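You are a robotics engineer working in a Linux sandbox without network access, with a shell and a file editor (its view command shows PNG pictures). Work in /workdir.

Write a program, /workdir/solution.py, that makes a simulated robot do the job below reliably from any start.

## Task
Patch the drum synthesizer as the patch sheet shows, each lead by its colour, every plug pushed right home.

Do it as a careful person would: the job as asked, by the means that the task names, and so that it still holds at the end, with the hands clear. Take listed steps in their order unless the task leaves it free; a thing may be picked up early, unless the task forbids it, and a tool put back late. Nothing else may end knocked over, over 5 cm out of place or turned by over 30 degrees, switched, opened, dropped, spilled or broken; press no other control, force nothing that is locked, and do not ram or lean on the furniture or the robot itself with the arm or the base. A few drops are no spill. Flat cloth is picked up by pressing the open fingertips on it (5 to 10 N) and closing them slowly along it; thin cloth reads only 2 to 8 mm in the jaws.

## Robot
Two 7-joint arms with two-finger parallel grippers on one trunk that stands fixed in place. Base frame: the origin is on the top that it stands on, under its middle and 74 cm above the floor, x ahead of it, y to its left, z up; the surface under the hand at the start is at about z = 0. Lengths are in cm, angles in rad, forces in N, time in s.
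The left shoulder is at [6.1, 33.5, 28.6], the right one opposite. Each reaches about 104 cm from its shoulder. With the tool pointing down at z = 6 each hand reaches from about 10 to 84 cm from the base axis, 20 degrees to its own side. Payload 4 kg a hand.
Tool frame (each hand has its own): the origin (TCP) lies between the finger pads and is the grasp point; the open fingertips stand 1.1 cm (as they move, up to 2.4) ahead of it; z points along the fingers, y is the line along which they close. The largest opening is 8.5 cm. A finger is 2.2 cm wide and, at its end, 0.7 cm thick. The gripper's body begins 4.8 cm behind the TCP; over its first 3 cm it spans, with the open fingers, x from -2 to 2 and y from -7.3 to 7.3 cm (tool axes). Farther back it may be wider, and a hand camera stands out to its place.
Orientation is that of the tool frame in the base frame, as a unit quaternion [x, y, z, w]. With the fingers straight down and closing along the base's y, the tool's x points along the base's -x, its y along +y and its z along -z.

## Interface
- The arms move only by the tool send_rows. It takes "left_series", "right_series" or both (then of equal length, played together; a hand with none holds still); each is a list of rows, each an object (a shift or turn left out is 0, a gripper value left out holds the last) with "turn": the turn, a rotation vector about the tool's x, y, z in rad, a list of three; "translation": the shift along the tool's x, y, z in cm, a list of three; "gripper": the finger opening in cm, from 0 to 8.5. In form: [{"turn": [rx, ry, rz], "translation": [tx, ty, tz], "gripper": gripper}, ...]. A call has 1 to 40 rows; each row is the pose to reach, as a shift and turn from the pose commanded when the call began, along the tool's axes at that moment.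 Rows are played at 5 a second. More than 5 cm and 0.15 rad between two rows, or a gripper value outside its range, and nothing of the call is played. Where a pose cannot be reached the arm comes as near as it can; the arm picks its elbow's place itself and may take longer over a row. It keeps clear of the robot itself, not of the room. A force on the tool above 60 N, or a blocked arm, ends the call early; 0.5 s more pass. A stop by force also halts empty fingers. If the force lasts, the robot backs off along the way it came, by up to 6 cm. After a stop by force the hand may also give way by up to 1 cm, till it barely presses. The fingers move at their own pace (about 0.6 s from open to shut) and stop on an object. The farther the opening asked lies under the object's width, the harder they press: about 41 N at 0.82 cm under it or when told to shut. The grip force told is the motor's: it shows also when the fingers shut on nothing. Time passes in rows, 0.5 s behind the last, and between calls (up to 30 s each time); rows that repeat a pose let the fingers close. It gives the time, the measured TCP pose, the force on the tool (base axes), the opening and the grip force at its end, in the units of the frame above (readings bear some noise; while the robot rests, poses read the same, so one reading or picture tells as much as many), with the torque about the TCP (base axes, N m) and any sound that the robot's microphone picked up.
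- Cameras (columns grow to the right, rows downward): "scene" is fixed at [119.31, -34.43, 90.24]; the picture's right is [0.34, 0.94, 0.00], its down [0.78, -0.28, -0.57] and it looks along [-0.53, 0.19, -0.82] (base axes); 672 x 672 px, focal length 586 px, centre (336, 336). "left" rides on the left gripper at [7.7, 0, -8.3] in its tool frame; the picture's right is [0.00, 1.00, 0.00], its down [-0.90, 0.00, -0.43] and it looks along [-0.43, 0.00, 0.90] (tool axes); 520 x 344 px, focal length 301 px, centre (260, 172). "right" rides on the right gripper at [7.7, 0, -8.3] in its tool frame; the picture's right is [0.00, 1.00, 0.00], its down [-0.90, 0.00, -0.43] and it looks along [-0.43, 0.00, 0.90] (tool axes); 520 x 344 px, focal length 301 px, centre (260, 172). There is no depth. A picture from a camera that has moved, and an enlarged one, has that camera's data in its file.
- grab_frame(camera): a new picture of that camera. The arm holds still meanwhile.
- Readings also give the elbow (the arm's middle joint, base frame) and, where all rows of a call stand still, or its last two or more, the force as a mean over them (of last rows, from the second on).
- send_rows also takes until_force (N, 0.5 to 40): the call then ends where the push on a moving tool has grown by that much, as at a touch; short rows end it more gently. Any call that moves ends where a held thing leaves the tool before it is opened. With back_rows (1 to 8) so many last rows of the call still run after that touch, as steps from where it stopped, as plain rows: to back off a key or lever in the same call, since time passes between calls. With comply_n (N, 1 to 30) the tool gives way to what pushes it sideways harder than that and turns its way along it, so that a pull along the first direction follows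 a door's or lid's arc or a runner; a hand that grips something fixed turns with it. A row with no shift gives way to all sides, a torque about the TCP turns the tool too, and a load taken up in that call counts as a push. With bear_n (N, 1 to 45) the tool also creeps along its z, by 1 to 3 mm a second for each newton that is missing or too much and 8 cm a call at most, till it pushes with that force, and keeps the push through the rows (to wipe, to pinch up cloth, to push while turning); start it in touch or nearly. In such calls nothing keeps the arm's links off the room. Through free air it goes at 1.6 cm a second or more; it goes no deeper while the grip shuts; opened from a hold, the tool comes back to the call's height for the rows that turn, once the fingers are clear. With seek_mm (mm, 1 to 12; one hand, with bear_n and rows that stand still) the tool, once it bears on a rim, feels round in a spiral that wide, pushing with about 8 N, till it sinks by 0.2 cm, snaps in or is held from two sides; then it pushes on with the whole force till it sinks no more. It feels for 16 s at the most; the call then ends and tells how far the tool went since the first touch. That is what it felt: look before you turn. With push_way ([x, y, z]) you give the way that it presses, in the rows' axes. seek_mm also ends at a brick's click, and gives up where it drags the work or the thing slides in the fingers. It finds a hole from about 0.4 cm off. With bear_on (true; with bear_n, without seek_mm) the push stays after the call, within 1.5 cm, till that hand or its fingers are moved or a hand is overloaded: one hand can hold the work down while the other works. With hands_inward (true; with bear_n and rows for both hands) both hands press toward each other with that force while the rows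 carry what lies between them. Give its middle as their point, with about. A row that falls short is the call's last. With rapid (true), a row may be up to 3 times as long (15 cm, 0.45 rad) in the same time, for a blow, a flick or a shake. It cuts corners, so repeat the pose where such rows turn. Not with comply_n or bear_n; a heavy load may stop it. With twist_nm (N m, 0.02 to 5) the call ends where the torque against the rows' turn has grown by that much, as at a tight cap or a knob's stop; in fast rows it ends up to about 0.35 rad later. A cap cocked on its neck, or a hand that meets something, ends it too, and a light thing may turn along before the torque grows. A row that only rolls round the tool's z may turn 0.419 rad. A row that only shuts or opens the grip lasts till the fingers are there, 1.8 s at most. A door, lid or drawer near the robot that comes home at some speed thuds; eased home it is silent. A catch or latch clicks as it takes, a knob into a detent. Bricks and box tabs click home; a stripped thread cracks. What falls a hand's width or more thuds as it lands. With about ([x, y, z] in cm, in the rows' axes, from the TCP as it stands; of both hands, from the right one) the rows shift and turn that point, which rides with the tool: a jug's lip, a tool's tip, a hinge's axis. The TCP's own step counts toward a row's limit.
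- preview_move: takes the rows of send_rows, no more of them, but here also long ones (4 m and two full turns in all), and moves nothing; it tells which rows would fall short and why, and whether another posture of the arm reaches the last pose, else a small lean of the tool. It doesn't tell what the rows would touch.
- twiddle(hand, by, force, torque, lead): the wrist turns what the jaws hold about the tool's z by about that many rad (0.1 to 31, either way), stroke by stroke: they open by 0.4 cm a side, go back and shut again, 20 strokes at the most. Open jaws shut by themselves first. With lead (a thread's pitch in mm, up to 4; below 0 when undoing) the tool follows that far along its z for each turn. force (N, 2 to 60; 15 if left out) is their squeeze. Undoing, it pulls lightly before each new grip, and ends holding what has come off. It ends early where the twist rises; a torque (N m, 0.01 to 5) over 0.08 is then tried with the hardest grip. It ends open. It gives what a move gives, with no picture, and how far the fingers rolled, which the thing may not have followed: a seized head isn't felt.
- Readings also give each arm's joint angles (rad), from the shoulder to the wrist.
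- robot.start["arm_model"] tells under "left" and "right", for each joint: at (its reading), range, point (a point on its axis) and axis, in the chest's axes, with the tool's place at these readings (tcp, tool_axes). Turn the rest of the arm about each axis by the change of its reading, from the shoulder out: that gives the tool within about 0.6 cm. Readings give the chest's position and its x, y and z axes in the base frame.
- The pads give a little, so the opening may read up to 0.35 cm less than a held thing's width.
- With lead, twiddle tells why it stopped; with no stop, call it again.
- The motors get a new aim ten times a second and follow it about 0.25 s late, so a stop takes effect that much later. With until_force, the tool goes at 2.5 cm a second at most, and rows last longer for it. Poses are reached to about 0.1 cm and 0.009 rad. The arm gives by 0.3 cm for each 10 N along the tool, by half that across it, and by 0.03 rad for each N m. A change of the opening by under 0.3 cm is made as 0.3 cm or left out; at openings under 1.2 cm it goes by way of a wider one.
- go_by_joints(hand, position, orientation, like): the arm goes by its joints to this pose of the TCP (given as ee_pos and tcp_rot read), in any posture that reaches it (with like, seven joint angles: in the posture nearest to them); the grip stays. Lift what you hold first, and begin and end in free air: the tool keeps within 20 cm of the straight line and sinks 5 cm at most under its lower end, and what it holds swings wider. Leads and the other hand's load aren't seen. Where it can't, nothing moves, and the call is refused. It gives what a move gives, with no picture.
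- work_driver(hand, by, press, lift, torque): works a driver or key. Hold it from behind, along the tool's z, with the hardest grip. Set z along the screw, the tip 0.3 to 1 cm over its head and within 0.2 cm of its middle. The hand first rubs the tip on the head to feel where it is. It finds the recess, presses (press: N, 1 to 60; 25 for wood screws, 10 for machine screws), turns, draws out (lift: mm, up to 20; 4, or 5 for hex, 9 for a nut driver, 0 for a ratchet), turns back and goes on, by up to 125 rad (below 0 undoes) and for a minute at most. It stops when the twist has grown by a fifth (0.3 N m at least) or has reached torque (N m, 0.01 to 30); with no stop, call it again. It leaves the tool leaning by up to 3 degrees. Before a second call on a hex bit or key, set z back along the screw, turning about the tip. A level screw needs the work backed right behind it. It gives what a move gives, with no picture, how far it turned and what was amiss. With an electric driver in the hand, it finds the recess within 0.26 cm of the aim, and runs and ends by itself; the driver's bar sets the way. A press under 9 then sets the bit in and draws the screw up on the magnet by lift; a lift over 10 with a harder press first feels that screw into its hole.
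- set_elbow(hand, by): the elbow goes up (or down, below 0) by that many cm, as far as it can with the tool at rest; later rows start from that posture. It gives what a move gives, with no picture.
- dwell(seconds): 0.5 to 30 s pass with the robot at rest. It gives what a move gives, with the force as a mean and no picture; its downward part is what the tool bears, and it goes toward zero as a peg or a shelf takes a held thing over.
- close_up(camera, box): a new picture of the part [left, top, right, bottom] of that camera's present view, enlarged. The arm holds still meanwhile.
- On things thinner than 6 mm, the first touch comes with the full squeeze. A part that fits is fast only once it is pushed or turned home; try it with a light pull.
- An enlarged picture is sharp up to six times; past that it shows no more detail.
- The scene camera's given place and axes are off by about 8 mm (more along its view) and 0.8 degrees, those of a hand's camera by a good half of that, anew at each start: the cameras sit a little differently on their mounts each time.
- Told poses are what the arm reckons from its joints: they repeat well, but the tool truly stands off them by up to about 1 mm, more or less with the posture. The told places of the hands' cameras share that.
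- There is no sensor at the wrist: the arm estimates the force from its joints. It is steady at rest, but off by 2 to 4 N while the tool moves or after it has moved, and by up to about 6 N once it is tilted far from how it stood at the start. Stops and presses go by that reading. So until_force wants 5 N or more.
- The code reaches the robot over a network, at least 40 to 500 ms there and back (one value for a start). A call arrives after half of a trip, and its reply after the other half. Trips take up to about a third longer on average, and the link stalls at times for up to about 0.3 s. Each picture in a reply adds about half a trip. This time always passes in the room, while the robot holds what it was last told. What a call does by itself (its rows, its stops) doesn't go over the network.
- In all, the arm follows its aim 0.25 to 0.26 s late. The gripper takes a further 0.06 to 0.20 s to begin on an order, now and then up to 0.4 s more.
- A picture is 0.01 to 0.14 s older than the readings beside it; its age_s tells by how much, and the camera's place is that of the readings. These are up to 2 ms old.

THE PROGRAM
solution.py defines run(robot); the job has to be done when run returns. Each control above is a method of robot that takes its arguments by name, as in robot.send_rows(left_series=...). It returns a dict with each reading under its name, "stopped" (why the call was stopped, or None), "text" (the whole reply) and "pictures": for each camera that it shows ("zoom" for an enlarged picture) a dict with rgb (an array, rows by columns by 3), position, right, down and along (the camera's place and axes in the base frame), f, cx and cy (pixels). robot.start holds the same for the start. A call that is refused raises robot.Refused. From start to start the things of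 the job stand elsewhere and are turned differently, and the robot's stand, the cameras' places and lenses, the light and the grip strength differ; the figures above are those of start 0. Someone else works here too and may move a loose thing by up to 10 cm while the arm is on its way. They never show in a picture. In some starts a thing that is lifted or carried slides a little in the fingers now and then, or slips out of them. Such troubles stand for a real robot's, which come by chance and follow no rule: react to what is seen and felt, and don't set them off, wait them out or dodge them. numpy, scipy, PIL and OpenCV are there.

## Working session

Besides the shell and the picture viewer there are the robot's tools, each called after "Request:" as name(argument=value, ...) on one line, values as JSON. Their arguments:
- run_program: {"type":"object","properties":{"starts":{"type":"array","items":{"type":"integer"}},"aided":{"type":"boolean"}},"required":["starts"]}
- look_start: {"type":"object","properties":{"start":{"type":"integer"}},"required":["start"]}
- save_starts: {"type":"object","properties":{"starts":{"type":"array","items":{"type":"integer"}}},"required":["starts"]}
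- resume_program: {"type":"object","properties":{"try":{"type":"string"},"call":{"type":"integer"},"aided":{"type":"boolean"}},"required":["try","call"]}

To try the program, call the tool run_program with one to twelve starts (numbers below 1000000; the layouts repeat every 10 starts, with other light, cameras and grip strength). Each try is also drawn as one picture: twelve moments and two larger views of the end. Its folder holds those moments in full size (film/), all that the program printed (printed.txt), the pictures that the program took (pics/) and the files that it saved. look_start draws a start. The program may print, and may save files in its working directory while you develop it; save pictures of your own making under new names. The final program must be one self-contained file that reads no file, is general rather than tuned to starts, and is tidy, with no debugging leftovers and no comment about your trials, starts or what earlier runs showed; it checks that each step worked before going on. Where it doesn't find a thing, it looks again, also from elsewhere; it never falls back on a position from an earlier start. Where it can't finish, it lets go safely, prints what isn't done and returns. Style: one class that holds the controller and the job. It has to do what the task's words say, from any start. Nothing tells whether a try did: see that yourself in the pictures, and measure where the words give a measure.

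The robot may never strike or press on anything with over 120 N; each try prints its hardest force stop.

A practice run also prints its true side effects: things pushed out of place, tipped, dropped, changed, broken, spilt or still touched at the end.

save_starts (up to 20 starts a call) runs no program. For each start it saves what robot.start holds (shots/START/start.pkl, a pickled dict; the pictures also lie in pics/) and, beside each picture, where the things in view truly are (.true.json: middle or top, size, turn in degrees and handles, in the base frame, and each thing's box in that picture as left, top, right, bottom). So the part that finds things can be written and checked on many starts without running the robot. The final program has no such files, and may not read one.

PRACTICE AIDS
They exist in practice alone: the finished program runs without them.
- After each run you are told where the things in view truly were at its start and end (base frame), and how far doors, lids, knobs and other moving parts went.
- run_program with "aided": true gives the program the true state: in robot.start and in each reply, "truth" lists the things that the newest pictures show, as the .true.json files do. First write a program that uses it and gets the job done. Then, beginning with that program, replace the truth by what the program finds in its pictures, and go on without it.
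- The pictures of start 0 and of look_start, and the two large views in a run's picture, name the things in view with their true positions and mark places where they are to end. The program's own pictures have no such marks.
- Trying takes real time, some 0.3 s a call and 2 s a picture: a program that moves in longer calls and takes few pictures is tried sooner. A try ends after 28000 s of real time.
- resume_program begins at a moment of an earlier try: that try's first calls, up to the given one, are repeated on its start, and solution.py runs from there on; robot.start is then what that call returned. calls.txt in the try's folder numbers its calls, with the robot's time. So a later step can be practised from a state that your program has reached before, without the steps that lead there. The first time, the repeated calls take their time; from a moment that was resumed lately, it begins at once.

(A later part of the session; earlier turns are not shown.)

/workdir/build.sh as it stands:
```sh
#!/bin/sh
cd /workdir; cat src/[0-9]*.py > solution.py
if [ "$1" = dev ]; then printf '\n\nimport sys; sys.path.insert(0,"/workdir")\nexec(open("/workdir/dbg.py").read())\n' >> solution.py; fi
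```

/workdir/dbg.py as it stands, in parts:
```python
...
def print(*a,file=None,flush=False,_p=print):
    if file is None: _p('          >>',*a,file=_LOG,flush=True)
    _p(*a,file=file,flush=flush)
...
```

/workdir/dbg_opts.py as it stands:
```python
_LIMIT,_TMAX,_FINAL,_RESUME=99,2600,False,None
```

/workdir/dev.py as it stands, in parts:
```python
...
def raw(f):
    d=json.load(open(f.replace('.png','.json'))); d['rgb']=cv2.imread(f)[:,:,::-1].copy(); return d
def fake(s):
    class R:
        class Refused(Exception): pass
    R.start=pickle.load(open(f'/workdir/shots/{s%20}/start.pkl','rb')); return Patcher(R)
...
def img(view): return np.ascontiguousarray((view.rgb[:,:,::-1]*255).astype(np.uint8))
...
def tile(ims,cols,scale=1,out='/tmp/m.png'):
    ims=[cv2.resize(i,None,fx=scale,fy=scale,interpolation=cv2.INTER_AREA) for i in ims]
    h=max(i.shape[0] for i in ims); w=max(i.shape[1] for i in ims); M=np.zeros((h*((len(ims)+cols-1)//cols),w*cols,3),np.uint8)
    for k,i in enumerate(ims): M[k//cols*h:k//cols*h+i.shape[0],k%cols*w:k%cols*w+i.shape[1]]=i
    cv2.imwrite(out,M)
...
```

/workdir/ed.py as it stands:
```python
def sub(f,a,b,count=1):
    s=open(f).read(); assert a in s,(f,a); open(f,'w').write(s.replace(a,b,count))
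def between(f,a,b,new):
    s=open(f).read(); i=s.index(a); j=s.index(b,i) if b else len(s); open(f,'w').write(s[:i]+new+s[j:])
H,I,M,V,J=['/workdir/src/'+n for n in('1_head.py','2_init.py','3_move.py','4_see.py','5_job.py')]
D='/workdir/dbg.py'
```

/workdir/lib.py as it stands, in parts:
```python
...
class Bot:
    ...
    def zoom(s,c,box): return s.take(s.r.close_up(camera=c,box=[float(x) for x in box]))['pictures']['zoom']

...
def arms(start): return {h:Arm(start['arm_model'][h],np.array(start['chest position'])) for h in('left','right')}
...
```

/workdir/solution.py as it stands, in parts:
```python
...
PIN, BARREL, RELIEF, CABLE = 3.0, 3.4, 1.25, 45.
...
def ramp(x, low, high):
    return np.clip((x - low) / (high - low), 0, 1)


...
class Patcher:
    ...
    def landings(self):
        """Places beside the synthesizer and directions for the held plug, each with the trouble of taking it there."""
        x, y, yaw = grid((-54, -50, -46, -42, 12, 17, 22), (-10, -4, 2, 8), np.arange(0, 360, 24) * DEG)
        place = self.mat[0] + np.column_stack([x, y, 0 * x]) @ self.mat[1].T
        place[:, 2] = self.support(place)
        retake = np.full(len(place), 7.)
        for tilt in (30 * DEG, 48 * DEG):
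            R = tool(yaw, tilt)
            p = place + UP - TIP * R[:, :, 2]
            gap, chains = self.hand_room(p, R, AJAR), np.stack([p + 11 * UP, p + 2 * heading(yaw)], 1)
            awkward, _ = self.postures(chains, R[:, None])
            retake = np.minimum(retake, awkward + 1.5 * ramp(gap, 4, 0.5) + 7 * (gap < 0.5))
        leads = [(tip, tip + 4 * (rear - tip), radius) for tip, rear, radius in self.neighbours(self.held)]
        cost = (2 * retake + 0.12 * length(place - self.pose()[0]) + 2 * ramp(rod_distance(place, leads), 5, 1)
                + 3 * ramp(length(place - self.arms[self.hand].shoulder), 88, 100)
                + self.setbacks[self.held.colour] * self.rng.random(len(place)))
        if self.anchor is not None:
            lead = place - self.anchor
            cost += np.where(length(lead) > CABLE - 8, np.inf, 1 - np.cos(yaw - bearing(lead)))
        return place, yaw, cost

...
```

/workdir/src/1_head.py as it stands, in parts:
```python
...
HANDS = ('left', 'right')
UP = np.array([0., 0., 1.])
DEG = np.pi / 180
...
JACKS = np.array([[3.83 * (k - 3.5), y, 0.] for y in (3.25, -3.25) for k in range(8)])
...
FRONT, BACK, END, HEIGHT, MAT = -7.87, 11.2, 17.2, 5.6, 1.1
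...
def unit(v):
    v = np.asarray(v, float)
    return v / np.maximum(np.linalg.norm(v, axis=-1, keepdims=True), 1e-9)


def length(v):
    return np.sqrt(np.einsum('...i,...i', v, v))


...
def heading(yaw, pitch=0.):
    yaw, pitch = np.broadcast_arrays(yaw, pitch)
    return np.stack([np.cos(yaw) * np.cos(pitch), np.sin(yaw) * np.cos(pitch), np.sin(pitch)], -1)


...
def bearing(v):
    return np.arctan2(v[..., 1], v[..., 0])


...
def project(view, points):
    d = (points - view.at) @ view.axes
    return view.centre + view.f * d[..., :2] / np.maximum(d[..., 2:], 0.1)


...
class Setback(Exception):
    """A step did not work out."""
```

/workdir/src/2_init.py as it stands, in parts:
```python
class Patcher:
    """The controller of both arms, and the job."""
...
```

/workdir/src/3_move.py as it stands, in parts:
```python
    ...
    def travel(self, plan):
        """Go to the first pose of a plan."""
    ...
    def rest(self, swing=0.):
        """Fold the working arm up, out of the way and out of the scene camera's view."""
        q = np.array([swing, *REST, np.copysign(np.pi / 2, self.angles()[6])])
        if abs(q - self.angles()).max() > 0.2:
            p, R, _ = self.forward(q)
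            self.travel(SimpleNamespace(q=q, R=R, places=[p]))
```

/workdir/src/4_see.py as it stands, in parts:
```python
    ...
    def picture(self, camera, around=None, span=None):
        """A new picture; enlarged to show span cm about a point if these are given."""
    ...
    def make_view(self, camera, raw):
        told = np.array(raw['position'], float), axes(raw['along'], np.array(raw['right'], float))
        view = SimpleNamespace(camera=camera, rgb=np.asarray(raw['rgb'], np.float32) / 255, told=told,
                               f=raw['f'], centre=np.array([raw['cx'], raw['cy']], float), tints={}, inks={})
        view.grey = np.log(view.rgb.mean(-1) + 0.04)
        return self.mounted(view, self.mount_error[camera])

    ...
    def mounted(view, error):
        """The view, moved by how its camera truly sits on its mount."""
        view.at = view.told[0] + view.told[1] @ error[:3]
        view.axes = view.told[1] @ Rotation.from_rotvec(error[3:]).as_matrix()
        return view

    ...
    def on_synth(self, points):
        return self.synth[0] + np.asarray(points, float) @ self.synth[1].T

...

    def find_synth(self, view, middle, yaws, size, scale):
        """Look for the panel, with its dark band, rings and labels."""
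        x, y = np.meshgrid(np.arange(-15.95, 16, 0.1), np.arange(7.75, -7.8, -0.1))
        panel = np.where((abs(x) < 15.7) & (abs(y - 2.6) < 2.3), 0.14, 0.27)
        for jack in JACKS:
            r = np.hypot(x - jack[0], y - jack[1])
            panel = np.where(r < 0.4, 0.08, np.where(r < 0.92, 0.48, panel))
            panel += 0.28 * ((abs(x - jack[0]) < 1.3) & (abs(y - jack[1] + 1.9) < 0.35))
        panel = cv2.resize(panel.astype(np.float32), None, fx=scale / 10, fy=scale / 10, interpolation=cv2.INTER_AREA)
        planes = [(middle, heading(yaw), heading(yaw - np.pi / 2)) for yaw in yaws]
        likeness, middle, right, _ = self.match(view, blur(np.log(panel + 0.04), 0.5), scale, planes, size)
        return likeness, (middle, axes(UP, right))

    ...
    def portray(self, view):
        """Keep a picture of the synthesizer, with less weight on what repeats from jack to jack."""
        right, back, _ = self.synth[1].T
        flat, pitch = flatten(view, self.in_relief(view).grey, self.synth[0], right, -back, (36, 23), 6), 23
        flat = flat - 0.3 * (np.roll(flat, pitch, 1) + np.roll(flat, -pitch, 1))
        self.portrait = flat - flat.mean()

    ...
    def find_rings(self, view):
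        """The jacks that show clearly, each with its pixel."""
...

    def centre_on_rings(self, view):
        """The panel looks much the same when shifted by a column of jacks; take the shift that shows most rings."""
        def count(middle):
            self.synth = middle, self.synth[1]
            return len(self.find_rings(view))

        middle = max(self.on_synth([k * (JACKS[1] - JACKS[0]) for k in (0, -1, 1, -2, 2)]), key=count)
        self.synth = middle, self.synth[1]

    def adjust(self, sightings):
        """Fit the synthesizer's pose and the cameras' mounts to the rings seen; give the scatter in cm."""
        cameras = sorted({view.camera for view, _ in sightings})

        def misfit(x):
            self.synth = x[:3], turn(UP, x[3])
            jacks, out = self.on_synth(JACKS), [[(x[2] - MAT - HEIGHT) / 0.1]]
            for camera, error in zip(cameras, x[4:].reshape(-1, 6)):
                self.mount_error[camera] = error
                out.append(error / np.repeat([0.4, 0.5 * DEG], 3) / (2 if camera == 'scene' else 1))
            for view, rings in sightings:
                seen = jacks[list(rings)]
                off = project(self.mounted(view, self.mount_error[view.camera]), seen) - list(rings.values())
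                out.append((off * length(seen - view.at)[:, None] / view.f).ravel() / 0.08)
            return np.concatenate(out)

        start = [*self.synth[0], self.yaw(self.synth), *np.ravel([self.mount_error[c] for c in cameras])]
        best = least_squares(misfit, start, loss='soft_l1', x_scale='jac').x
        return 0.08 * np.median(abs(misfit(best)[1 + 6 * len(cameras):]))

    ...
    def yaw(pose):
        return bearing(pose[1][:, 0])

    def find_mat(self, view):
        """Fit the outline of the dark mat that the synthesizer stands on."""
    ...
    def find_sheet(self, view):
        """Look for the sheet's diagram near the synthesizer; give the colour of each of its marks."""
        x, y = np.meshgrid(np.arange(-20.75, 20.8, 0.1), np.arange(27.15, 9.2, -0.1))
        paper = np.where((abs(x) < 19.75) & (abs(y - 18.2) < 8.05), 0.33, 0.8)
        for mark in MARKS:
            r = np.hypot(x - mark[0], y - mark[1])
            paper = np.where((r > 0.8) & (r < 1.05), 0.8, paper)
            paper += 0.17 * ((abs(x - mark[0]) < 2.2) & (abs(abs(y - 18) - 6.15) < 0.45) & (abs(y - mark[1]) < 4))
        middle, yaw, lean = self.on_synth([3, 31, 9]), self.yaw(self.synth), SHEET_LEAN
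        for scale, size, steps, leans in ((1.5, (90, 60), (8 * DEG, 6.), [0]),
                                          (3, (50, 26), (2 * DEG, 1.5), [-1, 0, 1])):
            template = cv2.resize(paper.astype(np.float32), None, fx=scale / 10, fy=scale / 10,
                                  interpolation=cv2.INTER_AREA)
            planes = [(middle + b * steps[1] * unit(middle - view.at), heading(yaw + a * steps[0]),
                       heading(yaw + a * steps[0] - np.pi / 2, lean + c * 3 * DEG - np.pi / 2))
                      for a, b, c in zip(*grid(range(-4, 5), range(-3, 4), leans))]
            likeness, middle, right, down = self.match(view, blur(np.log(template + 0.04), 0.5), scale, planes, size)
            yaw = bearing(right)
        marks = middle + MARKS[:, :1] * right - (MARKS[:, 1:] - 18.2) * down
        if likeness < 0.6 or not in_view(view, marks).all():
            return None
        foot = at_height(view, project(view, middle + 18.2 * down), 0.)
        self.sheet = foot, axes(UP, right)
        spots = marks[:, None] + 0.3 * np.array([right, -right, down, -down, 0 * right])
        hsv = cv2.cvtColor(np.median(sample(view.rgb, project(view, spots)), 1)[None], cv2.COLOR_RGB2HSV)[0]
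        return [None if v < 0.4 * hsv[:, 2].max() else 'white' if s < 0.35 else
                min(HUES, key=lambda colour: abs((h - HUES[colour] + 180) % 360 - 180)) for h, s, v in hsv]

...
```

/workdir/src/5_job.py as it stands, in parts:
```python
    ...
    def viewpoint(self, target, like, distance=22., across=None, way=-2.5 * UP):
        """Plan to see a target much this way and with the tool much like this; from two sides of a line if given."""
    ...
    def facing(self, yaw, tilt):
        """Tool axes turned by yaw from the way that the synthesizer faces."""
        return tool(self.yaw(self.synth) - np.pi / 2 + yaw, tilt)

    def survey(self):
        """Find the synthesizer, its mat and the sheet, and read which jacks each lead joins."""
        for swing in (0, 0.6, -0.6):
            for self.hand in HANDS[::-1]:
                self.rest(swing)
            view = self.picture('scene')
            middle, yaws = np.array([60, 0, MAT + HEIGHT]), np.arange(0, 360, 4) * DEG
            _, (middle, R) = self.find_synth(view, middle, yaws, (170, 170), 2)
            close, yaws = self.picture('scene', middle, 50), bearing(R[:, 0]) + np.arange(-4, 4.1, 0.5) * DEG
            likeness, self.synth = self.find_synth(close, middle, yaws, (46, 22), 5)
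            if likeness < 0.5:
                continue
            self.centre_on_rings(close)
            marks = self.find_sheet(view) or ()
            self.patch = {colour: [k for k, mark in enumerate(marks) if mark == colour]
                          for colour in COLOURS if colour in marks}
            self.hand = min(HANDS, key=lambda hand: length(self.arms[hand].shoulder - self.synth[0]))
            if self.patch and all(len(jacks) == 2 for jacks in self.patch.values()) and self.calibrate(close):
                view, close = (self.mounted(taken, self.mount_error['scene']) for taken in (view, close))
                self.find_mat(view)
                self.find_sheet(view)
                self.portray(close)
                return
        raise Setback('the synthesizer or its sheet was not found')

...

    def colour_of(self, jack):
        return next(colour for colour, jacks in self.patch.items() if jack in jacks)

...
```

```bash
cd /workdir && grep adjust runs/024_start54/log.txt runs/032_start64/log.txt | cut -c1-130; cat > t51.py <<'E'
from dev import *
d='runs/033_start74'; P=fake(4)
z=sorted(glob.glob(d+'/pics/*zoom.png'))[0]; sc=[f for f in sorted(glob.glob(d+'/pics/*scene.png')) if f<z][-1]
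view=P.make_view('scene',raw(sc)); close=P.make_view('scene',raw(z))
l0,(m,R)=P.find_synth(view,np.array([60,0,MAT+HEIGHT]),np.arange(0,360,4)*DEG,(170,170),2)
print(l0,m,bearing(R[:,0])/DEG)
l,P.synth=P.find_synth(close,m,bearing(R[:,0])+np.arange(-4,4.1,0.5)*DEG,(46,22),5)
print(l,P.synth[0],P.yaw(P.synth)/DEG)
P.centre_on_rings(close); print(P.synth[0])
ims=[]
def draw(v,rings):
    im=img(v)
    for j in P.on_synth(JACKS): cv2.circle(im,tuple(np.round(project(v,j)).astype(int)),3,(0,0,255),-1)
    for j,px in rings.items(): cv2.circle(im,tuple(np.round(px).astype(int)),9,(0,255,0),1)
    ims.append(im)
S_=[(close,P.find_rings(close))]; draw(*S_[0])
for f in sorted(glob.glob(d+'/pics/*right.png'))[1:8]:
    v,known=P.make_view('right',raw(f)),P.synth
    l,found=P.find_synth(v,known[0],P.yaw(known)+np.arange(-3,3.1,0.5)*DEG,(38,22),5)
    P.synth=found if l>0.35 else known
    S_.append((v,P.find_rings(v))); draw(*S_[-1]); print(f[-13:],'%.2f'%l,found[0],sorted(set(range(16))-set(S_[-1][1])))
    P.synth=known; print('   ',P.adjust(S_),P.synth[0])
tile(ims[:4],2,0.9)
E
python3 t51.py
```

```text
runs/024_start54/log.txt:   9    16 adjust 0.015 [16, 13] [ 69.75 -29.24   6.69] 134.33 {'scene': array([ 0.17,  0.15, -0.14,  0.3
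runs/024_start54/log.txt:  11    23 adjust 0.015 [16, 13, 16] [ 70.22 -29.86   6.68] 134.32 {'scene': array([-0.01,  0.18, -0.1 , 
runs/024_start54/log.txt:  13    26 adjust 0.014 [16, 13, 16, 13] [ 70.22 -29.85   6.67] 134.47 {'scene': array([-0.  ,  0.17, -0.
runs/024_start54/log.txt:  15    29 adjust 0.017 [16, 13, 16, 13, 16] [ 70.21 -29.85   6.67] 134.29 {'scene': array([-0.02,  0.18,
runs/032_start64/log.txt:   8    18 adjust 0.015 [16, 13] [ 70.06 -30.46   6.69] 134.42 {'scene': array([-0.32,  0.22, -0.15, -0.0
runs/032_start64/log.txt:  10    27 adjust 0.016 [16, 13, 15] [ 70.23 -30.09   6.69] 134.37 {'scene': array([-0.29,  0.32, -0.25, 
runs/032_start64/log.txt:  12    30 adjust 0.017 [16, 13, 15, 12] [ 70.24 -30.09   6.7 ] 134.32 {'scene': array([-0.29,  0.32, -0.
runs/032_start64/log.txt:  14    35 adjust 0.017 [16, 13, 15, 12, 16] [ 70.24 -30.08   6.7 ] 134.38 {'scene': array([-0.29,  0.32,
0.65967906 [ 66.6  -26.43   6.7 ] 136.0
0.73305553 [ 66.71 -26.5    6.7 ] 134.5
[ 66.71 -26.5    6.7 ]
009_right.png 0.63 [ 68.31 -27.37   6.7 ] [0, 7, 8, 9, 15]
    0.011773980604650642 [ 68.3  -27.48   6.68]
012_right.png 0.61 [ 67.92 -26.63   6.68] [7, 15]
    0.01212449672092946 [ 67.76 -27.23   6.69]
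014_right.png 0.42 [ 67.75 -27.18   6.69] [6, 7, 8, 14, 15]
    0.015370956577115544 [ 67.76 -27.2    6.66]
017_right.png 0.77 [ 67.76 -27.21   6.66] [7, 15]
    0.014395075470553138 [ 67.76 -27.21   6.67]
020_right.png 0.46 [ 67.78 -27.21   6.67] [0, 1, 7, 8, 9, 14]
    0.014136187326665845 [ 67.76 -27.21   6.67]
022_right.png 0.76 [ 67.76 -27.2    6.67] [7, 15]
    0.015149062037170346 [ 67.76 -27.21   6.67]
025_right.png 0.71 [ 67.75 -27.23   6.67] [7, 15]
    0.014307556535404036 [ 67.76 -27.21   6.66]
```

View /tmp/m.png

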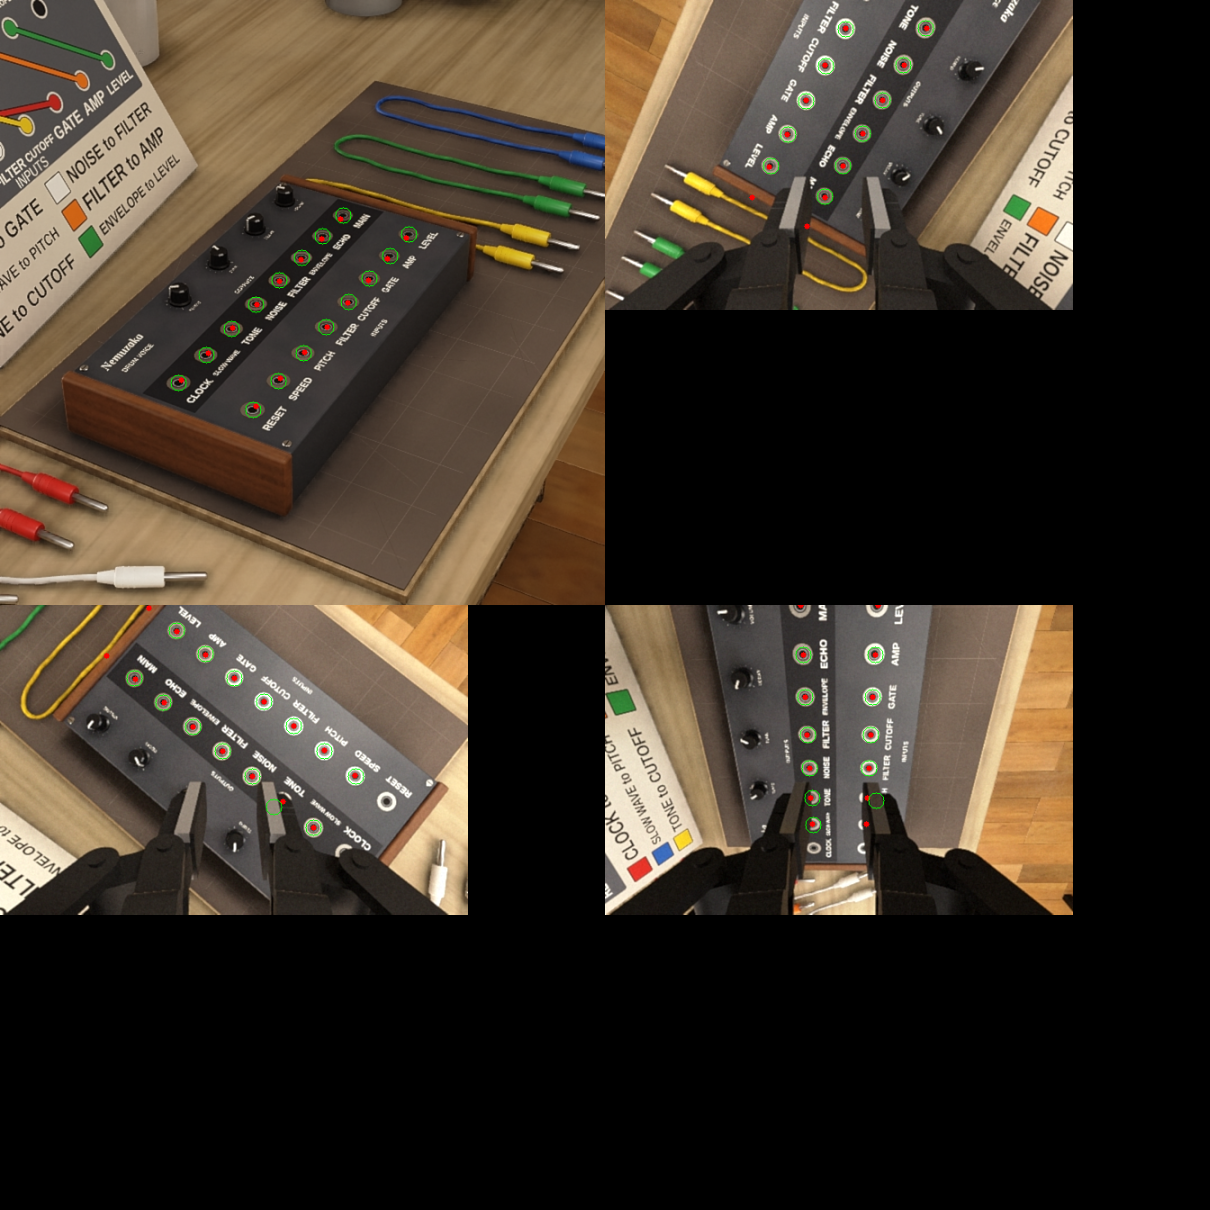

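```bash
cd /workdir && cp -r src old/src_033 && python3 - <<'E'
from ed import *
between(V,"    def centre_on_rings(self, view):","    def adjust(self, sightings):",'''    def centre_on_rings(self, views):
        """The panel looks much the same when shifted by a column of jacks; take the shift that shows most rings."""
        def count(middle):
            self.synth = middle, self.synth[1]
            return sum(len(self.find_rings(view)) for view in views)

        middle = max(self.on_synth([k * (JACKS[1] - JACKS[0]) for k in (0, -1, 1, -2, 2)]), key=count)
        self.synth = middle, self.synth[1]

''')
sub(V,"""        cameras = sorted({view.camera for view, _ in sightings})
""","""        sightings = [(view, rings) for view, rings in sightings if rings]
        cameras = sorted({view.camera for view, _ in sightings})
""")
between(J,"            self.centre_on_rings(close)","    def colour_of(self, jack):",'''            self.centre_on_rings([close])
            marks = self.find_sheet(view) or ()
            self.patch = {colour: [k for k, mark in enumerate(marks) if mark == colour]
                          for colour in COLOURS if colour in marks}
            self.hand = min(HANDS, key=lambda hand: length(self.arms[hand].shoulder - self.synth[0]))
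            if self.patch and all(len(jacks) == 2 for jacks in self.patch.values()) and self.calibrate(view, close):
                self.find_mat(view)
                self.portray(close)
                return
        raise Setback('the synthesizer or its sheet was not found')

    def calibrate(self, whole, close):
        """See the jacks from several sides, to learn just where they are and how the cameras sit."""
        sightings = [(close, self.find_rings(close))]
        for yaw, tilt in ((0, 15), (-60, 45), (60, 45), (90, 0), (-90, 0), (0, 50), (180, 30)):
            distance, window = (27., (38, 22)) if sightings[1:] else (33., (52, 36))
            plan = self.viewpoint(self.synth[0], self.facing(yaw * DEG, tilt * DEG), distance)
            if not plan:
                continue
            self.travel(plan)
            scatter = self.sight(sightings, self.picture(self.hand), window)
            self.find_sheet(self.mounted(whole, self.mount_error['scene']))
            shown = [sum(jack in rings for _, rings in sightings) for jack in range(len(JACKS))]
            if scatter < 0.08 and len(sightings) >= 5 and min(shown) >= 2:
                return True
        return False

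    def sight(self, sightings, view, window):
        """Add a hand's view to the sightings, which begin with the scene camera's, and fit all; give the scatter."""
        known, yaws = self.synth, self.yaw(self.synth) + np.arange(-3, 3.1, 0.5) * DEG
        likeness, found = self.find_synth(view, known[0], yaws, window, 5)
        self.synth = found if likeness > 0.35 else known
        rings = self.find_rings(view)
        if len(rings) < 5:
            self.synth = known
            return np.inf
        sightings.append((view, rings))
        self.adjust(sightings)
        views = [seen for seen, _ in sightings[1:]]
        self.centre_on_rings(views)
        sightings[1:] = [(seen, self.find_rings(seen)) for seen in views]
        return self.adjust(sightings)

''')
E
./build.sh && sed -n 26,45p src/5_job.py && cat > t52.py <<'E'
from dev import *
import re
rng=np.random.default_rng(1)
for d in sorted(glob.glob('runs/033*')+glob.glob('runs/032*')):
    s=int(re.search(r'start(\d+)',d)[1]); P=fake(s%10)
    z=sorted(glob.glob(d+'/pics/*zoom.png'))[0]; sc=[f for f in sorted(glob.glob(d+'/pics/*scene.png')) if f<z][-1]
    hand='left' if s%10 in(1,9) else 'right'
    F=sorted(glob.glob(d+f'/pics/*_{hand}.png'))[1:5]; F=[F[3]]+F[:3]
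    res=[]
    for trial in range(5):
        P.mount_error={c:np.zeros(6) for c in P.mount_error}
        e=np.zeros(6) if not trial else np.r_[rng.normal(0,0.8,3),rng.normal(0,1.0*DEG,3)]
        view,close=(P.make_view('scene',raw(f)) for f in(sc,z))
        for v in(view,close): P.mounted(v,e); v.told=v.at,v.axes
        l0,(m,R)=P.find_synth(view,np.array([60,0,MAT+HEIGHT]),np.arange(0,360,4)*DEG,(170,170),2)
        l,P.synth=P.find_synth(close,m,bearing(R[:,0])+np.arange(-4,4.1,0.5)*DEG,(46,22),5)
        P.centre_on_rings([close]); first=P.synth[0].copy(); marks=P.find_sheet(view)
        S_=[(close,P.find_rings(close))]; tr=[]
        for f in F:
            sca=P.sight(S_,P.make_view(hand,raw(f)),(38,22) if S_[1:] else (52,36)); tr.append(P.synth[0].copy())
        if not trial: ref=P.synth[0].copy(); m0=marks
        shown=min(sum(j in r for _,r in S_) for j in range(16))
        res.append('%.1f>%.1f>%.2f n%d m%d%s'%(length(first-ref),length(tr[0]-ref),length(P.synth[0]-ref),len(S_),shown,'' if marks==m0 and marks else ' SHEET'))
    print(s,ref,' | '.join(res),flush=True)
E
time python3 t52.py
```

```text
    def survey(self):
        """Find the synthesizer, its mat and the sheet, and read which jacks each lead joins."""
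        for swing in (0, 0.6, -0.6):
            for self.hand in HANDS[::-1]:
                self.rest(swing)
            view = self.picture('scene')
            middle, yaws = np.array([60, 0, MAT + HEIGHT]), np.arange(0, 360, 4) * DEG
            _, (middle, R) = self.find_synth(view, middle, yaws, (170, 170), 2)
            close, yaws = self.picture('scene', middle, 50), bearing(R[:, 0]) + np.arange(-4, 4.1, 0.5) * DEG
            likeness, self.synth = self.find_synth(close, middle, yaws, (46, 22), 5)
            if likeness < 0.5:
                continue
            self.centre_on_rings([close])
            marks = self.find_sheet(view) or ()
            self.patch = {colour: [k for k, mark in enumerate(marks) if mark == colour]
                          for colour in COLOURS if colour in marks}
            self.hand = min(HANDS, key=lambda hand: length(self.arms[hand].shoulder - self.synth[0]))
            if self.patch and all(len(jacks) == 2 for jacks in self.patch.values()) and self.calibrate(view, close):
                self.find_mat(view)
                self.portray(close)
60 [ 58.34 -14.45   6.71] 2.3>0.4>0.00 n5 m3 | 2.8>0.3>0.01 n5 m3 | 2.5>0.4>0.00 n5 m3 | 4.0>0.4>0.00 n5 m3 | 2.6>0.4>0.01 n5 m3
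61 [61.4  26.63  6.73] 2.7>0.1>0.00 n5 m4 | 2.9>0.1>0.00 n5 m4 | 10.0>0.1>0.01 n5 m4 | 4.6>0.1>0.01 n5 m4 | 3.6>0.1>0.00 n5 m4
62 [ 58.99 -19.57   6.7 ] 1.7>0.3>0.00 n5 m3 | 5.3>0.4>0.00 n5 m3 | 2.6>0.3>0.00 n5 m3 | 5.0>0.3>0.00 n5 m3 | 3.7>0.4>0.01 n5 m3
63 [ 61.79 -24.4    6.71] 2.6>0.9>0.00 n5 m3 | 4.1>0.9>0.00 n5 m3 | 5.7>1.0>0.01 n5 m3 | 1.1>0.8>0.00 n5 m3 | 0.8>0.8>0.00 n5 m3
64 [ 70.24 -30.08   6.69] 1.4>0.3>0.00 n5 m3 | 1.6>0.3>0.02 n5 m3 | 1.1>0.3>0.01 n5 m3 | 2.6>0.2>0.01 n5 m3 | 2.0>0.3>0.01 n5 m3
65 [ 58.28 -14.47   6.67] 1.5>0.4>0.00 n5 m3 | 5.2>0.4>0.02 n5 m3 | 3.5>0.5>0.01 n5 m3 | 3.2>0.5>0.00 n5 m3 | 4.4>0.4>0.01 n5 m3
66 [ 58.43 -14.4    6.69] 1.0>0.6>0.00 n5 m3 | 1.0>0.6>0.00 n5 m3 | 2.0>0.6>0.00 n5 m3 SHEET | 0.6>0.4>0.01 n5 m3 | 2.6>0.6>0.00 n5 m3
67 [ 59.09 -20.6    6.73] 3.1>0.2>0.00 n5 m3 | 3.8>0.1>0.00 n5 m3 | 1.6>0.3>0.01 n5 m3 | 15.8>0.4>0.01 n5 m2 | 4.5>0.2>0.01 n5 m3
68 [ 58.39 -14.56   6.67] 1.8>0.4>0.00 n5 m3 | 3.4>0.3>0.00 n5 m3 | 4.0>0.3>0.00 n5 m3 | 3.8>0.4>0.01 n5 m3 | 2.4>0.4>0.00 n5 m3
69 [61.2  27.36  6.69] 0.5>0.5>0.00 n5 m3 | 0.8>0.5>0.00 n5 m3 | 2.9>0.4>0.00 n5 m3 | 1.5>0.5>0.00 n5 m3 | 1.0>0.4>0.01 n5 m3
70 [ 58.47 -14.49   6.66] 1.2>0.1>0.00 n5 m3 | 3.6>0.2>0.00 n5 m3 | 3.1>0.1>0.00 n5 m3 | 2.6>0.1>0.00 n5 m3 | 4.7>0.1>0.01 n5 m3
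71 [61.52 26.66  6.86] 1.7>0.5>0.00 n5 m3 | 3.7>0.4>0.00 n5 m3 | 80.4>80.4>80.40 n1 m0 SHEET | 4.7>0.5>0.00 n5 m3 | 2.6>0.5>0.00 n5 m3
72 [ 58.78 -19.75   6.69] 0.8>0.1>0.00 n5 m3 | 3.4>0.2>0.00 n5 m3 | 4.4>0.2>0.00 n5 m3 | 2.2>0.1>0.00 n5 m3 | 3.3>0.1>0.00 n5 m3
73 [ 61.77 -24.34   6.72] 0.9>0.4>0.00 n5 m3 | 4.9>0.3>0.00 n5 m3 | 5.2>0.5>0.00 n5 m3 | 2.6>0.4>0.01 n5 m3 | 4.3>0.4>0.00 n5 m3
74 [ 70.44 -29.95   6.66] 5.1>0.7>0.00 n5 m3 | 3.2>0.6>0.01 n5 m3 | 7.5>0.6>0.02 n5 m3 | 3.9>0.6>0.01 n5 m3 | 4.4>0.8>0.01 n5 m3
75 [ 58.38 -14.38   6.71] 1.1>0.1>0.00 n5 m3 | 1.6>0.1>0.00 n5 m3 | 4.3>0.2>0.00 n5 m3 | 4.7>0.3>0.01 n5 m3 | 3.3>0.2>0.00 n5 m3
76 [ 58.56 -14.46   6.68] 0.6>0.4>0.00 n5 m3 | 2.8>0.5>0.00 n5 m3 | 1.2>0.4>0.00 n5 m3 | 3.6>0.5>0.01 n5 m3 | 0.9>0.5>0.01 n5 m3
77 [ 59.31 -20.36   6.7 ] 1.4>0.7>0.00 n5 m3 | 2.3>0.7>0.02 n5 m3 | 3.2>0.7>0.00 n5 m3 | 2.2>0.8>0.00 n5 m3 | 5.2>0.8>0.00 n5 m3
78 [ 58.44 -14.4    6.72] 1.2>0.5>0.00 n5 m3 | 3.3>0.4>0.00 n5 m3 | 2.0>0.5>0.00 n5 m3 | 3.3>0.5>0.00 n5 m3 | 0.2>0.5>0.00 n5 m3
79 [61.27 27.41  6.62] 2.0>0.3>0.00 n5 m4 | 5.3>0.2>0.00 n5 m4 | 3.3>0.2>0.01 n5 m4 | 3.2>0.3>0.01 n5 m4 | 3.3>0.2>0.01 n5 m4
real	1m24.799s
user	1m27.581s
sys	0m1.392s
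```

```bash
cd /workdir && sh brief.sh 033_start78 | tail -4 | cut -c1-1500; sh brief.sh 033_start79 | cut -c1-900
```

```text
748#412 green9 (37,-12)@324 g0.2 b57/1.2 b55/1.4 b23/1.6 J5@360 b25/1.6 B20:-1.99 SNAP28 B32:-3.02 
825#455 blue10 (41,-12)@270 g0.3 b63/1.6 b63/1.7 b29/1.7 J10@120 b28/1.6 SNAP20 B32:-3.01 
908#499 blue11 (30,-11)@359 g0.2 b59/1.5 b60/1.5 b25/1.6 J1@90 b25/1.6 SNAP20 B32:-2.99 REST TRACK moved [0.03 0.01 0. ] 0.0 STOCK 12 GAPS {3: 0.3} PROUD {3} RESEAT J3@90 PUSH_NECK B30:-2.57 B45:-2.76 REST TRACK moved [ 0.01 -0. 0. ] 0.0 STOCK 12 GAPS {3: 0.25} PROUD {3} RESEAT J3@90 STOP:heard None pop tip 1.17 [-1.9 4.3 7.4] w:1.2 POP b28/1.6 SWEEP t6:0.3 B15:-0.19 !!the plug did not go into its jack. LAY_DOWN FORCE 26 after leap [-34. 7. 9.] t6 
1170#632 white11 REST (-29,10)@127 g0.4 b66/2.1 b68/2.2 b40/2.2 J3@105 b45/2.2 SNAP20 B32:-3.17 REST TRACK moved [0.03 0.01 0. ] 0.0 STOCK 12 GAPS {} PROUD set() REST !!All leads are patched. END 12 cpu 49
## 033_start79 REST REST 
26#23 yellow0 (21,-12)@270 g2.1 b69/1.7 b68/1.9 b33/1.8 J12@270 b33/1.9 t6:-0.1 B15:-1.92 B20:-1.97 SNAP28 B32:-3.10 
98#61 yellow1 (26,-11)@304 g0.5 b64/1.4 b64/1.5 b29/1.5 J2@270 b29/1.5 t6:-1.0 B20:-1.79 SNAP28 B32:-2.90 
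168#105 orange2 (-23,9)@272 NIP3.5 k-59 LAY_DOWN (-28,-10)@155 g0.1 b59/1.4 b59/1.5 b24/1.6 J4@330 b25/1.5 SNAP20 B32:-2.97 
292#163 orange3 (-29,5)@186/-13 g0.2 b49/1.3 b49/1.2 b21/1.4 J14@270 b21/1.4 t6:-1.1 B20:-1.94 SNAP28 B32:-3.00 
369#206 red4 (-23,-3)@287 NIP4.6 k-72 LAY_DOWN (-28,-10)@159 g0.1 b60/1.5 b61/1.5 b30/1.6 J0@285 b31/1.5 t6:-0.2 B15:-1.70 B20:-2.02 SNAP28 B32:-3.01 
494#264 red5 (-23,23)@135 NIP1.1 t7 !!something is under the fingers. 
525#280 red5 (-23,23)@135 NIP1.3 t7 !!something is under the fingers. REST TRACK moved [ 0.04 -0.01 0. ] 0.0 STOCK 5 
555#301 red5 HOIST J0@60 STOP:heard None pop tip 1.13 [-12.9 4.1 7.3] :1.1 POP b22/1.6 b26/1.6 J13@270 b25/1.8 t6:-0.3 B15:-2.04 B20:-2.14 SNAP28 B32:-3.17 
668#344 red5 REST (24,4)@63 g1.6 b61/1.6 b61/1.6 b20/1.7 J0@300 b22/1.7 t6:-0.1 B15:-1.97 SNAP20 B32:-3.04 
769#396 white6 (-36,-6)@274 NIP4.7 k-64 LAY_DOWN (-34,-9)@98 NIP2.0 k69 !!the fingers did not close on the cable. 
854#435 green6 (32,-12)@270 g0.8 b43/1.5 b45/1.5 b17/1.5 J15@300 b18/1.5 t6:-1.2 SNAP20 B32:-3.06 
931#475 green7 (37,-11)@322 g0.2 b50/1.5 b50/1.5 b19/1.5 J5@270 b19/1.6 SNAP20 B32:-3.06 
1000#519 white8 (-34,-9)@98 NIP2.3 k54 !!the fingers did not close on the cable. REST TRACK moved [ 0.04 -0.01 0. ] 0.0 STOCK 8 
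1039#545 blue8 (42,-12)@270 g2.0 b40/1.3 b41/1.4 b16/1.4 J10@285 b16/1.4 t6:-0.2 SNAP15 B20:-3.05 B32:-3.06 
1130#590 blue9 (30,-8)@15 g0.5 b62/1.5 b63/1.5 b30/1.5 J1@270 b32/1.5 t6:-0.2 B15:-1.81 B20:-1.91 SNAP28 B32:-2.98 
1215#640 white10 (-39,-11)@139 g2.3 b42/1.6 b46/1.9 b12/1.3 !!the plug has to be taken anew. LAY_DOWN t7:-5.5 
1295#682 white10 (8,-12)@175 g1.6 b59/1.7 b60/1.5 b16/1.7 J11@285 b16/1.7 t6:-1.1 B20:-2.20 SNAP28 B32:-2.91 
1389#726 white11 (20,-10)@267 NIP2.1 t7 LAY_DOWN (31,-12)@288/-10 g0.7 b57/1.5 b58/1.5 b19/1.4 J3@270 b20/1.4 t6:-1.1 B20:-1.83 B28:-2.28 SNAP36 B36:-2.93 REST TRACK moved [ 0.06 -0.09 0. ] 0.0 STOCK 12 GAPS {0: -0.1} PROUD set() REST !!All leads are patched. END 12 cpu 66
```

```bash
cd /workdir && cat > t53.py <<'E'
from dev import *
import re
rng=np.random.default_rng(2)
RUNS=sorted(glob.glob('runs/033*')+glob.glob('runs/032*')+glob.glob('runs/024*'))
M=Patcher.match
last=[None]
def m2(*a,**k):
    r=M(*a,**k); last[0]=r; return r
Patcher.match=staticmethod(m2)
for d in RUNS:
    s=int(re.search(r'start(\d+)',d)[1]); P=fake(s%10)
    z=sorted(glob.glob(d+'/pics/*zoom.png'))[0]; sc=[f for f in sorted(glob.glob(d+'/pics/*scene.png')) if f<z][-1]
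    res=[]
    for trial in range(8):
        e=np.zeros(6) if not trial else np.r_[rng.normal(0,0.8,3),rng.normal(0,1.0*DEG,3)]
        view,close=(P.make_view('scene',raw(f)) for f in(sc,z))
        for v in(view,close): P.mounted(v,e); v.told=v.at,v.axes
        l0,(m,R)=P.find_synth(view,np.array([60,0,MAT+HEIGHT]),np.arange(0,360,4)*DEG,(170,170),2)
        px=project(view,m)
        if not trial: px0=px
        l,P.synth=P.find_synth(close,m,bearing(R[:,0])+np.arange(-4,4.1,0.5)*DEG,(46,22),5)
        P.centre_on_rings([close]); marks=P.find_sheet(view); ls=last[0][0]
        if not trial: m0=marks
        bad=('' if length(px-px0)<30 else ' LOST')+('' if marks==m0 and marks else ' SHEET%s'%(marks and [(k,a) for k,(a,b) in enumerate(zip(marks,m0)) if a!=b]))
        res.append((l0,l,ls,bad))
    print(s,np.array([r[:3] for r in res]).T[:,0],np.array([r[:3] for r in res]).min(0),*['%.2f %.2f %.2f%s'%r for r in res if r[3]],flush=True)
E
time python3 t53.py
```

```text
50 [0.81 0.85 0.82] [0.74 0.66 0.79]
51 [0.8  0.8  0.82] [0.65 0.65 0.8 ]
52 [0.81 0.81 0.82] [0.61 0.55 0.74] 0.63 0.55 0.74 SHEET[(8, 'white')]
53 [0.74 0.84 0.76] [0.74 0.76 0.75] 0.82 0.85 0.75 SHEET[(15, 'white')] 0.75 0.76 0.77 SHEET[(15, 'white')] 0.84 0.84 0.75 SHEET[(15, 'white')]
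54 [0.71 0.89 0.78] [0.71 0.79 0.74]
55 [0.79 0.83 0.83] [0.6  0.   0.33] 0.60 0.00 0.33 LOST SHEETNone
56 [0.79 0.84 0.78] [0.73 0.8  0.78]
57 [0.72 0.85 0.8 ] [0.72 0.77 0.8 ]
58 [0.68 0.71 0.79] [0.61 0.   0.21] 0.61 0.00 0.21 LOST SHEETNone
59 [0.84 0.84 0.82] [0.71 0.78 0.78]
60 [0.75 0.83 0.82] [0.58 0.   0.4 ] 0.59 0.05 0.41 LOST SHEETNone 0.58 0.00 0.40 LOST SHEETNone
61 [0.9  0.88 0.81] [0.76 0.86 0.78]
62 [0.81 0.82 0.8 ] [0.72 0.75 0.78]
63 [0.79 0.89 0.76] [0.71 0.81 0.76]
64 [0.72 0.84 0.73] [0.71 0.77 0.69]
65 [0.78 0.86 0.84] [0.74 0.81 0.81]
66 [0.71 0.77 0.8 ] [0.58 0.3  0.48] 0.58 0.30 0.48 LOST SHEETNone 0.69 0.74 0.75 SHEET[(15, 'white')]
67 [0.8  0.71 0.82] [0.62 0.5  0.75] 0.62 0.50 0.75 LOST
68 [0.74 0.78 0.78] [0.66 0.62 0.78]
69 [0.89 0.85 0.82] [0.71 0.66 0.77]
70 [0.7  0.77 0.73] [0.67 0.73 0.68]
71 [0.91 0.87 0.81] [0.7  0.66 0.79]
72 [0.84 0.9  0.79] [0.62 0.57 0.76]
73 [0.83 0.86 0.8 ] [0.65 0.53 0.78]
74 [0.66 0.73 0.83] [0.58 0.49 0.46] 0.59 0.49 0.46 LOST SHEETNone
75 [0.83 0.83 0.77] [0.7  0.69 0.72]
76 [0.75 0.86 0.78] [0.74 0.81 0.74]
77 [0.8  0.77 0.75] [0.69 0.67 0.71]
78 [0.74 0.84 0.78] [0.73 0.84 0.75]
79 [0.88 0.86 0.79] [0.73 0.72 0.78]
real	1m28.908s
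user	1m35.696s
sys	0m3.158s
```

```bash
cd /workdir && python3 - <<'E'
from ed import *
sub(V,'''    def find_synth(self, view, middle, yaws, size, scale):
        """Look for the panel, with its dark band, rings and labels."""''','''    def find_synth(self, view, middles, yaws, size, scale):
        """Look round some places for the panel, with its dark band, rings and labels."""''')
sub(V,"""        planes = [(middle, heading(yaw), heading(yaw - np.pi / 2)) for yaw in yaws]
""","""        planes = [(middle, heading(yaw), heading(yaw - np.pi / 2)) for middle in middles for yaw in yaws]
""")
sub(J,"self.find_synth(view, known[0], yaws, window, 5)","self.find_synth(view, [known[0]], yaws, window, 5)")
between(J,"    def survey(self):","        for yaw, tilt in ((0, 15),",'''    def survey(self):
        """Find the synthesizer, its mat and the sheet, and read which jacks each lead joins."""
        for swing in (0, 0.6, -0.6):
            for self.hand in HANDS[::-1]:
                self.rest(swing)
            whole = self.picture('scene')
            close, rings = self.spot_synth(whole)
            if len(rings) < 5:
                continue
            self.adjust([(close, rings)])
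            self.hand = min(HANDS, key=lambda hand: length(self.arms[hand].shoulder - self.synth[0]))
            if not (self.read_sheet(whole) and self.calibrate(whole, [(close, rings)])):
                continue
            if all(len(jacks) == 2 for jacks in self.patch.values()):
                self.find_mat(whole)
                self.portray(close)
                return
        raise Setback('the synthesizer or its sheet was not found')

    def spot_synth(self, whole):
        """Find the panel in the scene camera's view; give an enlarged picture of it and the rings that this shows."""
        middles, yaws = [60, 0, MAT + HEIGHT] + np.outer((-4, 0, 4), UP), np.arange(0, 360, 4) * DEG
        _, (middle, R) = self.find_synth(whole, middles, yaws, (170, 170), 2)
        middles = middle + np.outer(np.arange(-6, 7, 2), unit(middle - whole.at))
        close, yaws = self.picture('scene', middle, 50), bearing(R[:, 0]) + np.arange(-4, 4.1, 0.5) * DEG
        likeness, self.synth = self.find_synth(close, middles, yaws, (46, 22), 5)
        self.centre_on_rings([close])
        return close, self.find_rings(close) if likeness > 0.5 else {}

    def read_sheet(self, whole):
        """Note the jacks that the sheet marks in each colour, with the camera as now known; tell whether any are."""
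        marks = self.find_sheet(self.mounted(whole, self.mount_error['scene'])) or ()
        self.patch = {colour: [k for k, mark in enumerate(marks) if mark == colour]
                      for colour in COLOURS if colour in marks}
        return bool(self.patch)

    def calibrate(self, whole, sightings):
        """See the jacks from several sides, to learn just where they are and how the cameras sit."""
''')
sub(J,"""            self.find_sheet(self.mounted(whole, self.mount_error['scene']))
            shown =""","""            shown =""")
sub(J,"""            if scatter < 0.08 and len(sightings) >= 5 and min(shown) >= 2:""","""            if self.read_sheet(whole) and scatter < 0.08 and len(sightings) >= 5 and min(shown) >= 2:""")
E
./build.sh && cat > t54.py <<'E'
from dev import *
import re
rng=np.random.default_rng(int(sys.argv[1]))
RUNS=sorted(glob.glob('runs/033*')+glob.glob('runs/032*')+glob.glob('runs/024*'))
CV=cv2.cvtColor; H=[None]
def cv(a,c):
    r=CV(a,c)
    if r.shape==(1,16,3): H[0]=r[0]
    return r
cv2.cvtColor=cv
GOOD={'red':[0,13],'orange':[4,14],'yellow':[2,12],'green':[5,15],'blue':[1,10],'white':[3,11]}
for d in RUNS[int(sys.argv[1])::2]:
    s=int(re.search(r'start(\d+)',d)[1]); P=fake(s%10)
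    z=sorted(glob.glob(d+'/pics/*zoom.png'))[0]; sc=[f for f in sorted(glob.glob(d+'/pics/*scene.png')) if f<z][-1]
    hand='left' if s%10 in(1,9) else 'right'
    F=sorted(glob.glob(d+f'/pics/*_{hand}.png'))[1:5]; F=[F[3]]+F[:3]
    res=[];bad=[]
    for trial in range(6):
        P.mount_error={c:np.zeros(6) for c in P.mount_error}
        e=np.zeros(6) if not trial else np.r_[rng.normal(0,0.8,3),rng.normal(0,1.0*DEG,3)]
        view,close=(P.make_view('scene',raw(f)) for f in(sc,z))
        for v in(view,close): P.mounted(v,e); v.told=v.at,v.axes
        P.picture=lambda *a:close
        _,rings=P.spot_synth(view)
        if len(rings)<5: bad.append('LOST'); continue
        P.adjust([(close,rings)]); first=P.synth[0].copy()
        if not P.read_sheet(view): bad.append('NOSHEET')
        sh=P.sheet[0].copy()
        S_=[(close,rings)]
        for f in F: sca=P.sight(S_,P.make_view(hand,raw(f)),(38,22) if S_[1:] else (52,36))
        P.read_sheet(view)
        if P.patch!=GOOD: bad.append('PATCH')
        if not trial: ref=P.synth[0].copy()
        h=H[0]; v=h[:,2]/h[:,2].max(); col=[0,13,4,14,2,12,5,15,1,10]
        res.append((length(first-ref),length(sh-P.sheet[0]),length(P.synth[0]-ref),-len(rings),v[[6,7,8,9]].max(),-v[col+[3,11]].min(),h[[3,11],1].max(),-h[col,1].min()))
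    print(s,abs(np.max(res,0)),*bad,flush=True)
E
(python3 t54.py 0 > /tmp/a.txt & python3 t54.py 1 > /tmp/b.txt; wait); echo 'start [first-err sheet-err final-err rings | blank v, marked v | white sat, colour sat]'; sort -n /tmp/a.txt /tmp/b.txt
```

```text
start [first-err sheet-err final-err rings | blank v, marked v | white sat, colour sat]
50 [ 2.56  2.74  0.01 16.    0.13  0.55  0.06  0.58]
51 [ 6.61  6.74  0.01 16.    0.12  0.53  0.09  0.56]
52 [ 5.4   6.29  0.01 16.    0.15  0.6   0.03  0.4 ]
53 [ 2.62  3.37  0.   16.    0.14  0.58  0.06  0.5 ]
54 [ 2.79  3.03  0.   16.    0.16  0.64  0.04  0.56]
55 [ 6.49  6.86  0.   16.    0.11  0.51  0.07  0.45]
56 [ 4.73  5.38  0.   16.    0.13  0.56  0.09  0.61]
57 [ 3.53  3.82  0.01 16.    0.13  0.61  0.03  0.64]
58 [ 4.14  5.01  0.01 16.    0.17  0.66  0.03  0.55]
59 [ 2.44  2.19  0.02 16.    0.13  0.6   0.03  0.58]
60 [ 3.2   3.21  0.01 16.    0.14  0.58  0.08  0.52]
61 [ 3.53  3.78  0.01 16.    0.12  0.53  0.08  0.56]
62 [ 4.16  4.78  0.   16.    0.14  0.58  0.05  0.51]
63 [ 4.94  5.17  0.01 16.    0.17  0.64  0.05  0.55]
64 [ 3.87  4.71  0.01 16.    0.12  0.6   0.04  0.65]
65 [ 4.19  4.7   0.01 16.    0.13  0.58  0.05  0.53]
66 [ 3.38  3.75  0.01 16.    0.14  0.57  0.05  0.47]
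67 [ 3.88  4.56  0.01 16.    0.13  0.59  0.05  0.45]
68 [ 3.64  4.17  0.02 16.    0.11  0.52  0.09  0.57]
69 [ 2.31  2.43  0.01 16.    0.15  0.66  0.01  0.57]
70 [ 3.52  4.26  0.   16.    0.15  0.64  0.06  0.56]
71 [ 3.82  4.03  0.01 16.    0.13  0.52  0.03  0.51]
72 [ 4.    4.54  0.01 16.    0.17  0.64  0.03  0.5 ]
73 [ 4.22  4.63  0.   16.    0.12  0.52  0.12  0.57]
74 [ 3.72  4.33  0.01 16.    0.15  0.51  0.13  0.5 ]
75 [ 3.08  3.41  0.01 16.    0.14  0.61  0.06  0.56]
76 [ 3.62  4.68  0.01 16.    0.14  0.58  0.07  0.58]
77 [ 2.24  2.34  0.02 16.    0.13  0.61  0.06  0.61]
78 [ 3.52  4.41  0.   16.    0.12  0.54  0.05  0.59]
79 [ 1.86  2.71  0.01 16.    0.14  0.58  0.08  0.57]
```

```bash
cd /workdir && python3 - <<'E'
from ed import *
sub(V,"v < 0.4 * hsv[:, 2].max() else 'white' if s < 0.35","v < 0.34 * hsv[:, 2].max() else 'white' if s < 0.27")
E
sh brief.sh 033_start78 | grep white | head -2 | cut -c1-600; awk '$1>=603 && $1<=640' runs/033_start78/log.txt | cut -c1-200; grep -E '^(62[0-9]|63[0-2]) ' runs/033_start78/calls.txt | cut -c1-220; ls runs/033_start78/film
```

```text
346#194 white4 (-34,-5)@283 g0.2 b51/1.1 b51/1.3 b18/1.4 J11@330 b18/1.5 B20:-2.02 SNAP28 B32:-3.10 
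424#237 white5 (-31,-8)@203 g0.1 b57/1.3 b57/1.3 b24/1.4 J3@135 b21/1.4 t6:-1.0 SNAP20 B32:-2.88 
 609  1114    heard None pop tip 1.17  [-1.9  4.3  7.4] w1.35
 611  1116   held b28 s1.62 B[-0.01  2.43] y0.00 sc0.29 w1.35 | exp b25 s1.00 B[-0.    2.43] 
 612  1117 sweep
 616  1127    stop touch 6  tip 0.28  [-1.9  4.5  7.1] w1.32
 617  1144    bear15 None  tip -0.19 z? [-2.5  4.2  6.6] w1.35
 619  1148 lay_down
 619  1148    route vias 1
 624  1156    FORCE 26 after leap [-34.   7.   9.]
 626  1167    stop touch 6    [-27.3   7.   -3.9] w1.32
 632  1170 ===== white 11 
 632  1170 rest
620 1150.0 s go_by_joints
621 1151.6 s go_by_joints
622 1153.2 s go_by_joints
623 1154.8 s go_by_joints
624 1156.4 s go_by_joints
625 1158.0 s go_by_joints
626 1166.6 s send_rows
627 1167.7 s send_rows
628 1168.9 s send_rows
629 1169.8 s send_rows
630 1169.9 s grab_frame
631 1170.2 s grab_frame
632 1170.7 s close_up
00_0s.png
01_123s.png
02_394s.png
03_538s.png
04_748s.png
05_851s.png
06_1005s.png
07_1070s.png
08_1179s.png
09_1244s.png
10_1271s.png
11_1304s.png
```

```bash
cd /workdir && python3 - <<'E'
from ed import *
sub(J,"""            cost += np.where(length(lead) > CABLE - 8, np.inf, 1 - np.cos(yaw - bearing(lead)))""",
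"""            cost += 1 - np.cos(yaw - bearing(lead)) + 2 * ramp(length(lead), CABLE - 18, CABLE - 8)
            cost[length(lead) > CABLE - 8] = np.inf""")
E
echo "_LIMIT,_TMAX,_FINAL,_RESUME=0,2600,False,None" > dbg_opts.py; ./build.sh dev; python3 -m py_compile solution.py
```

```text
(no output)
```

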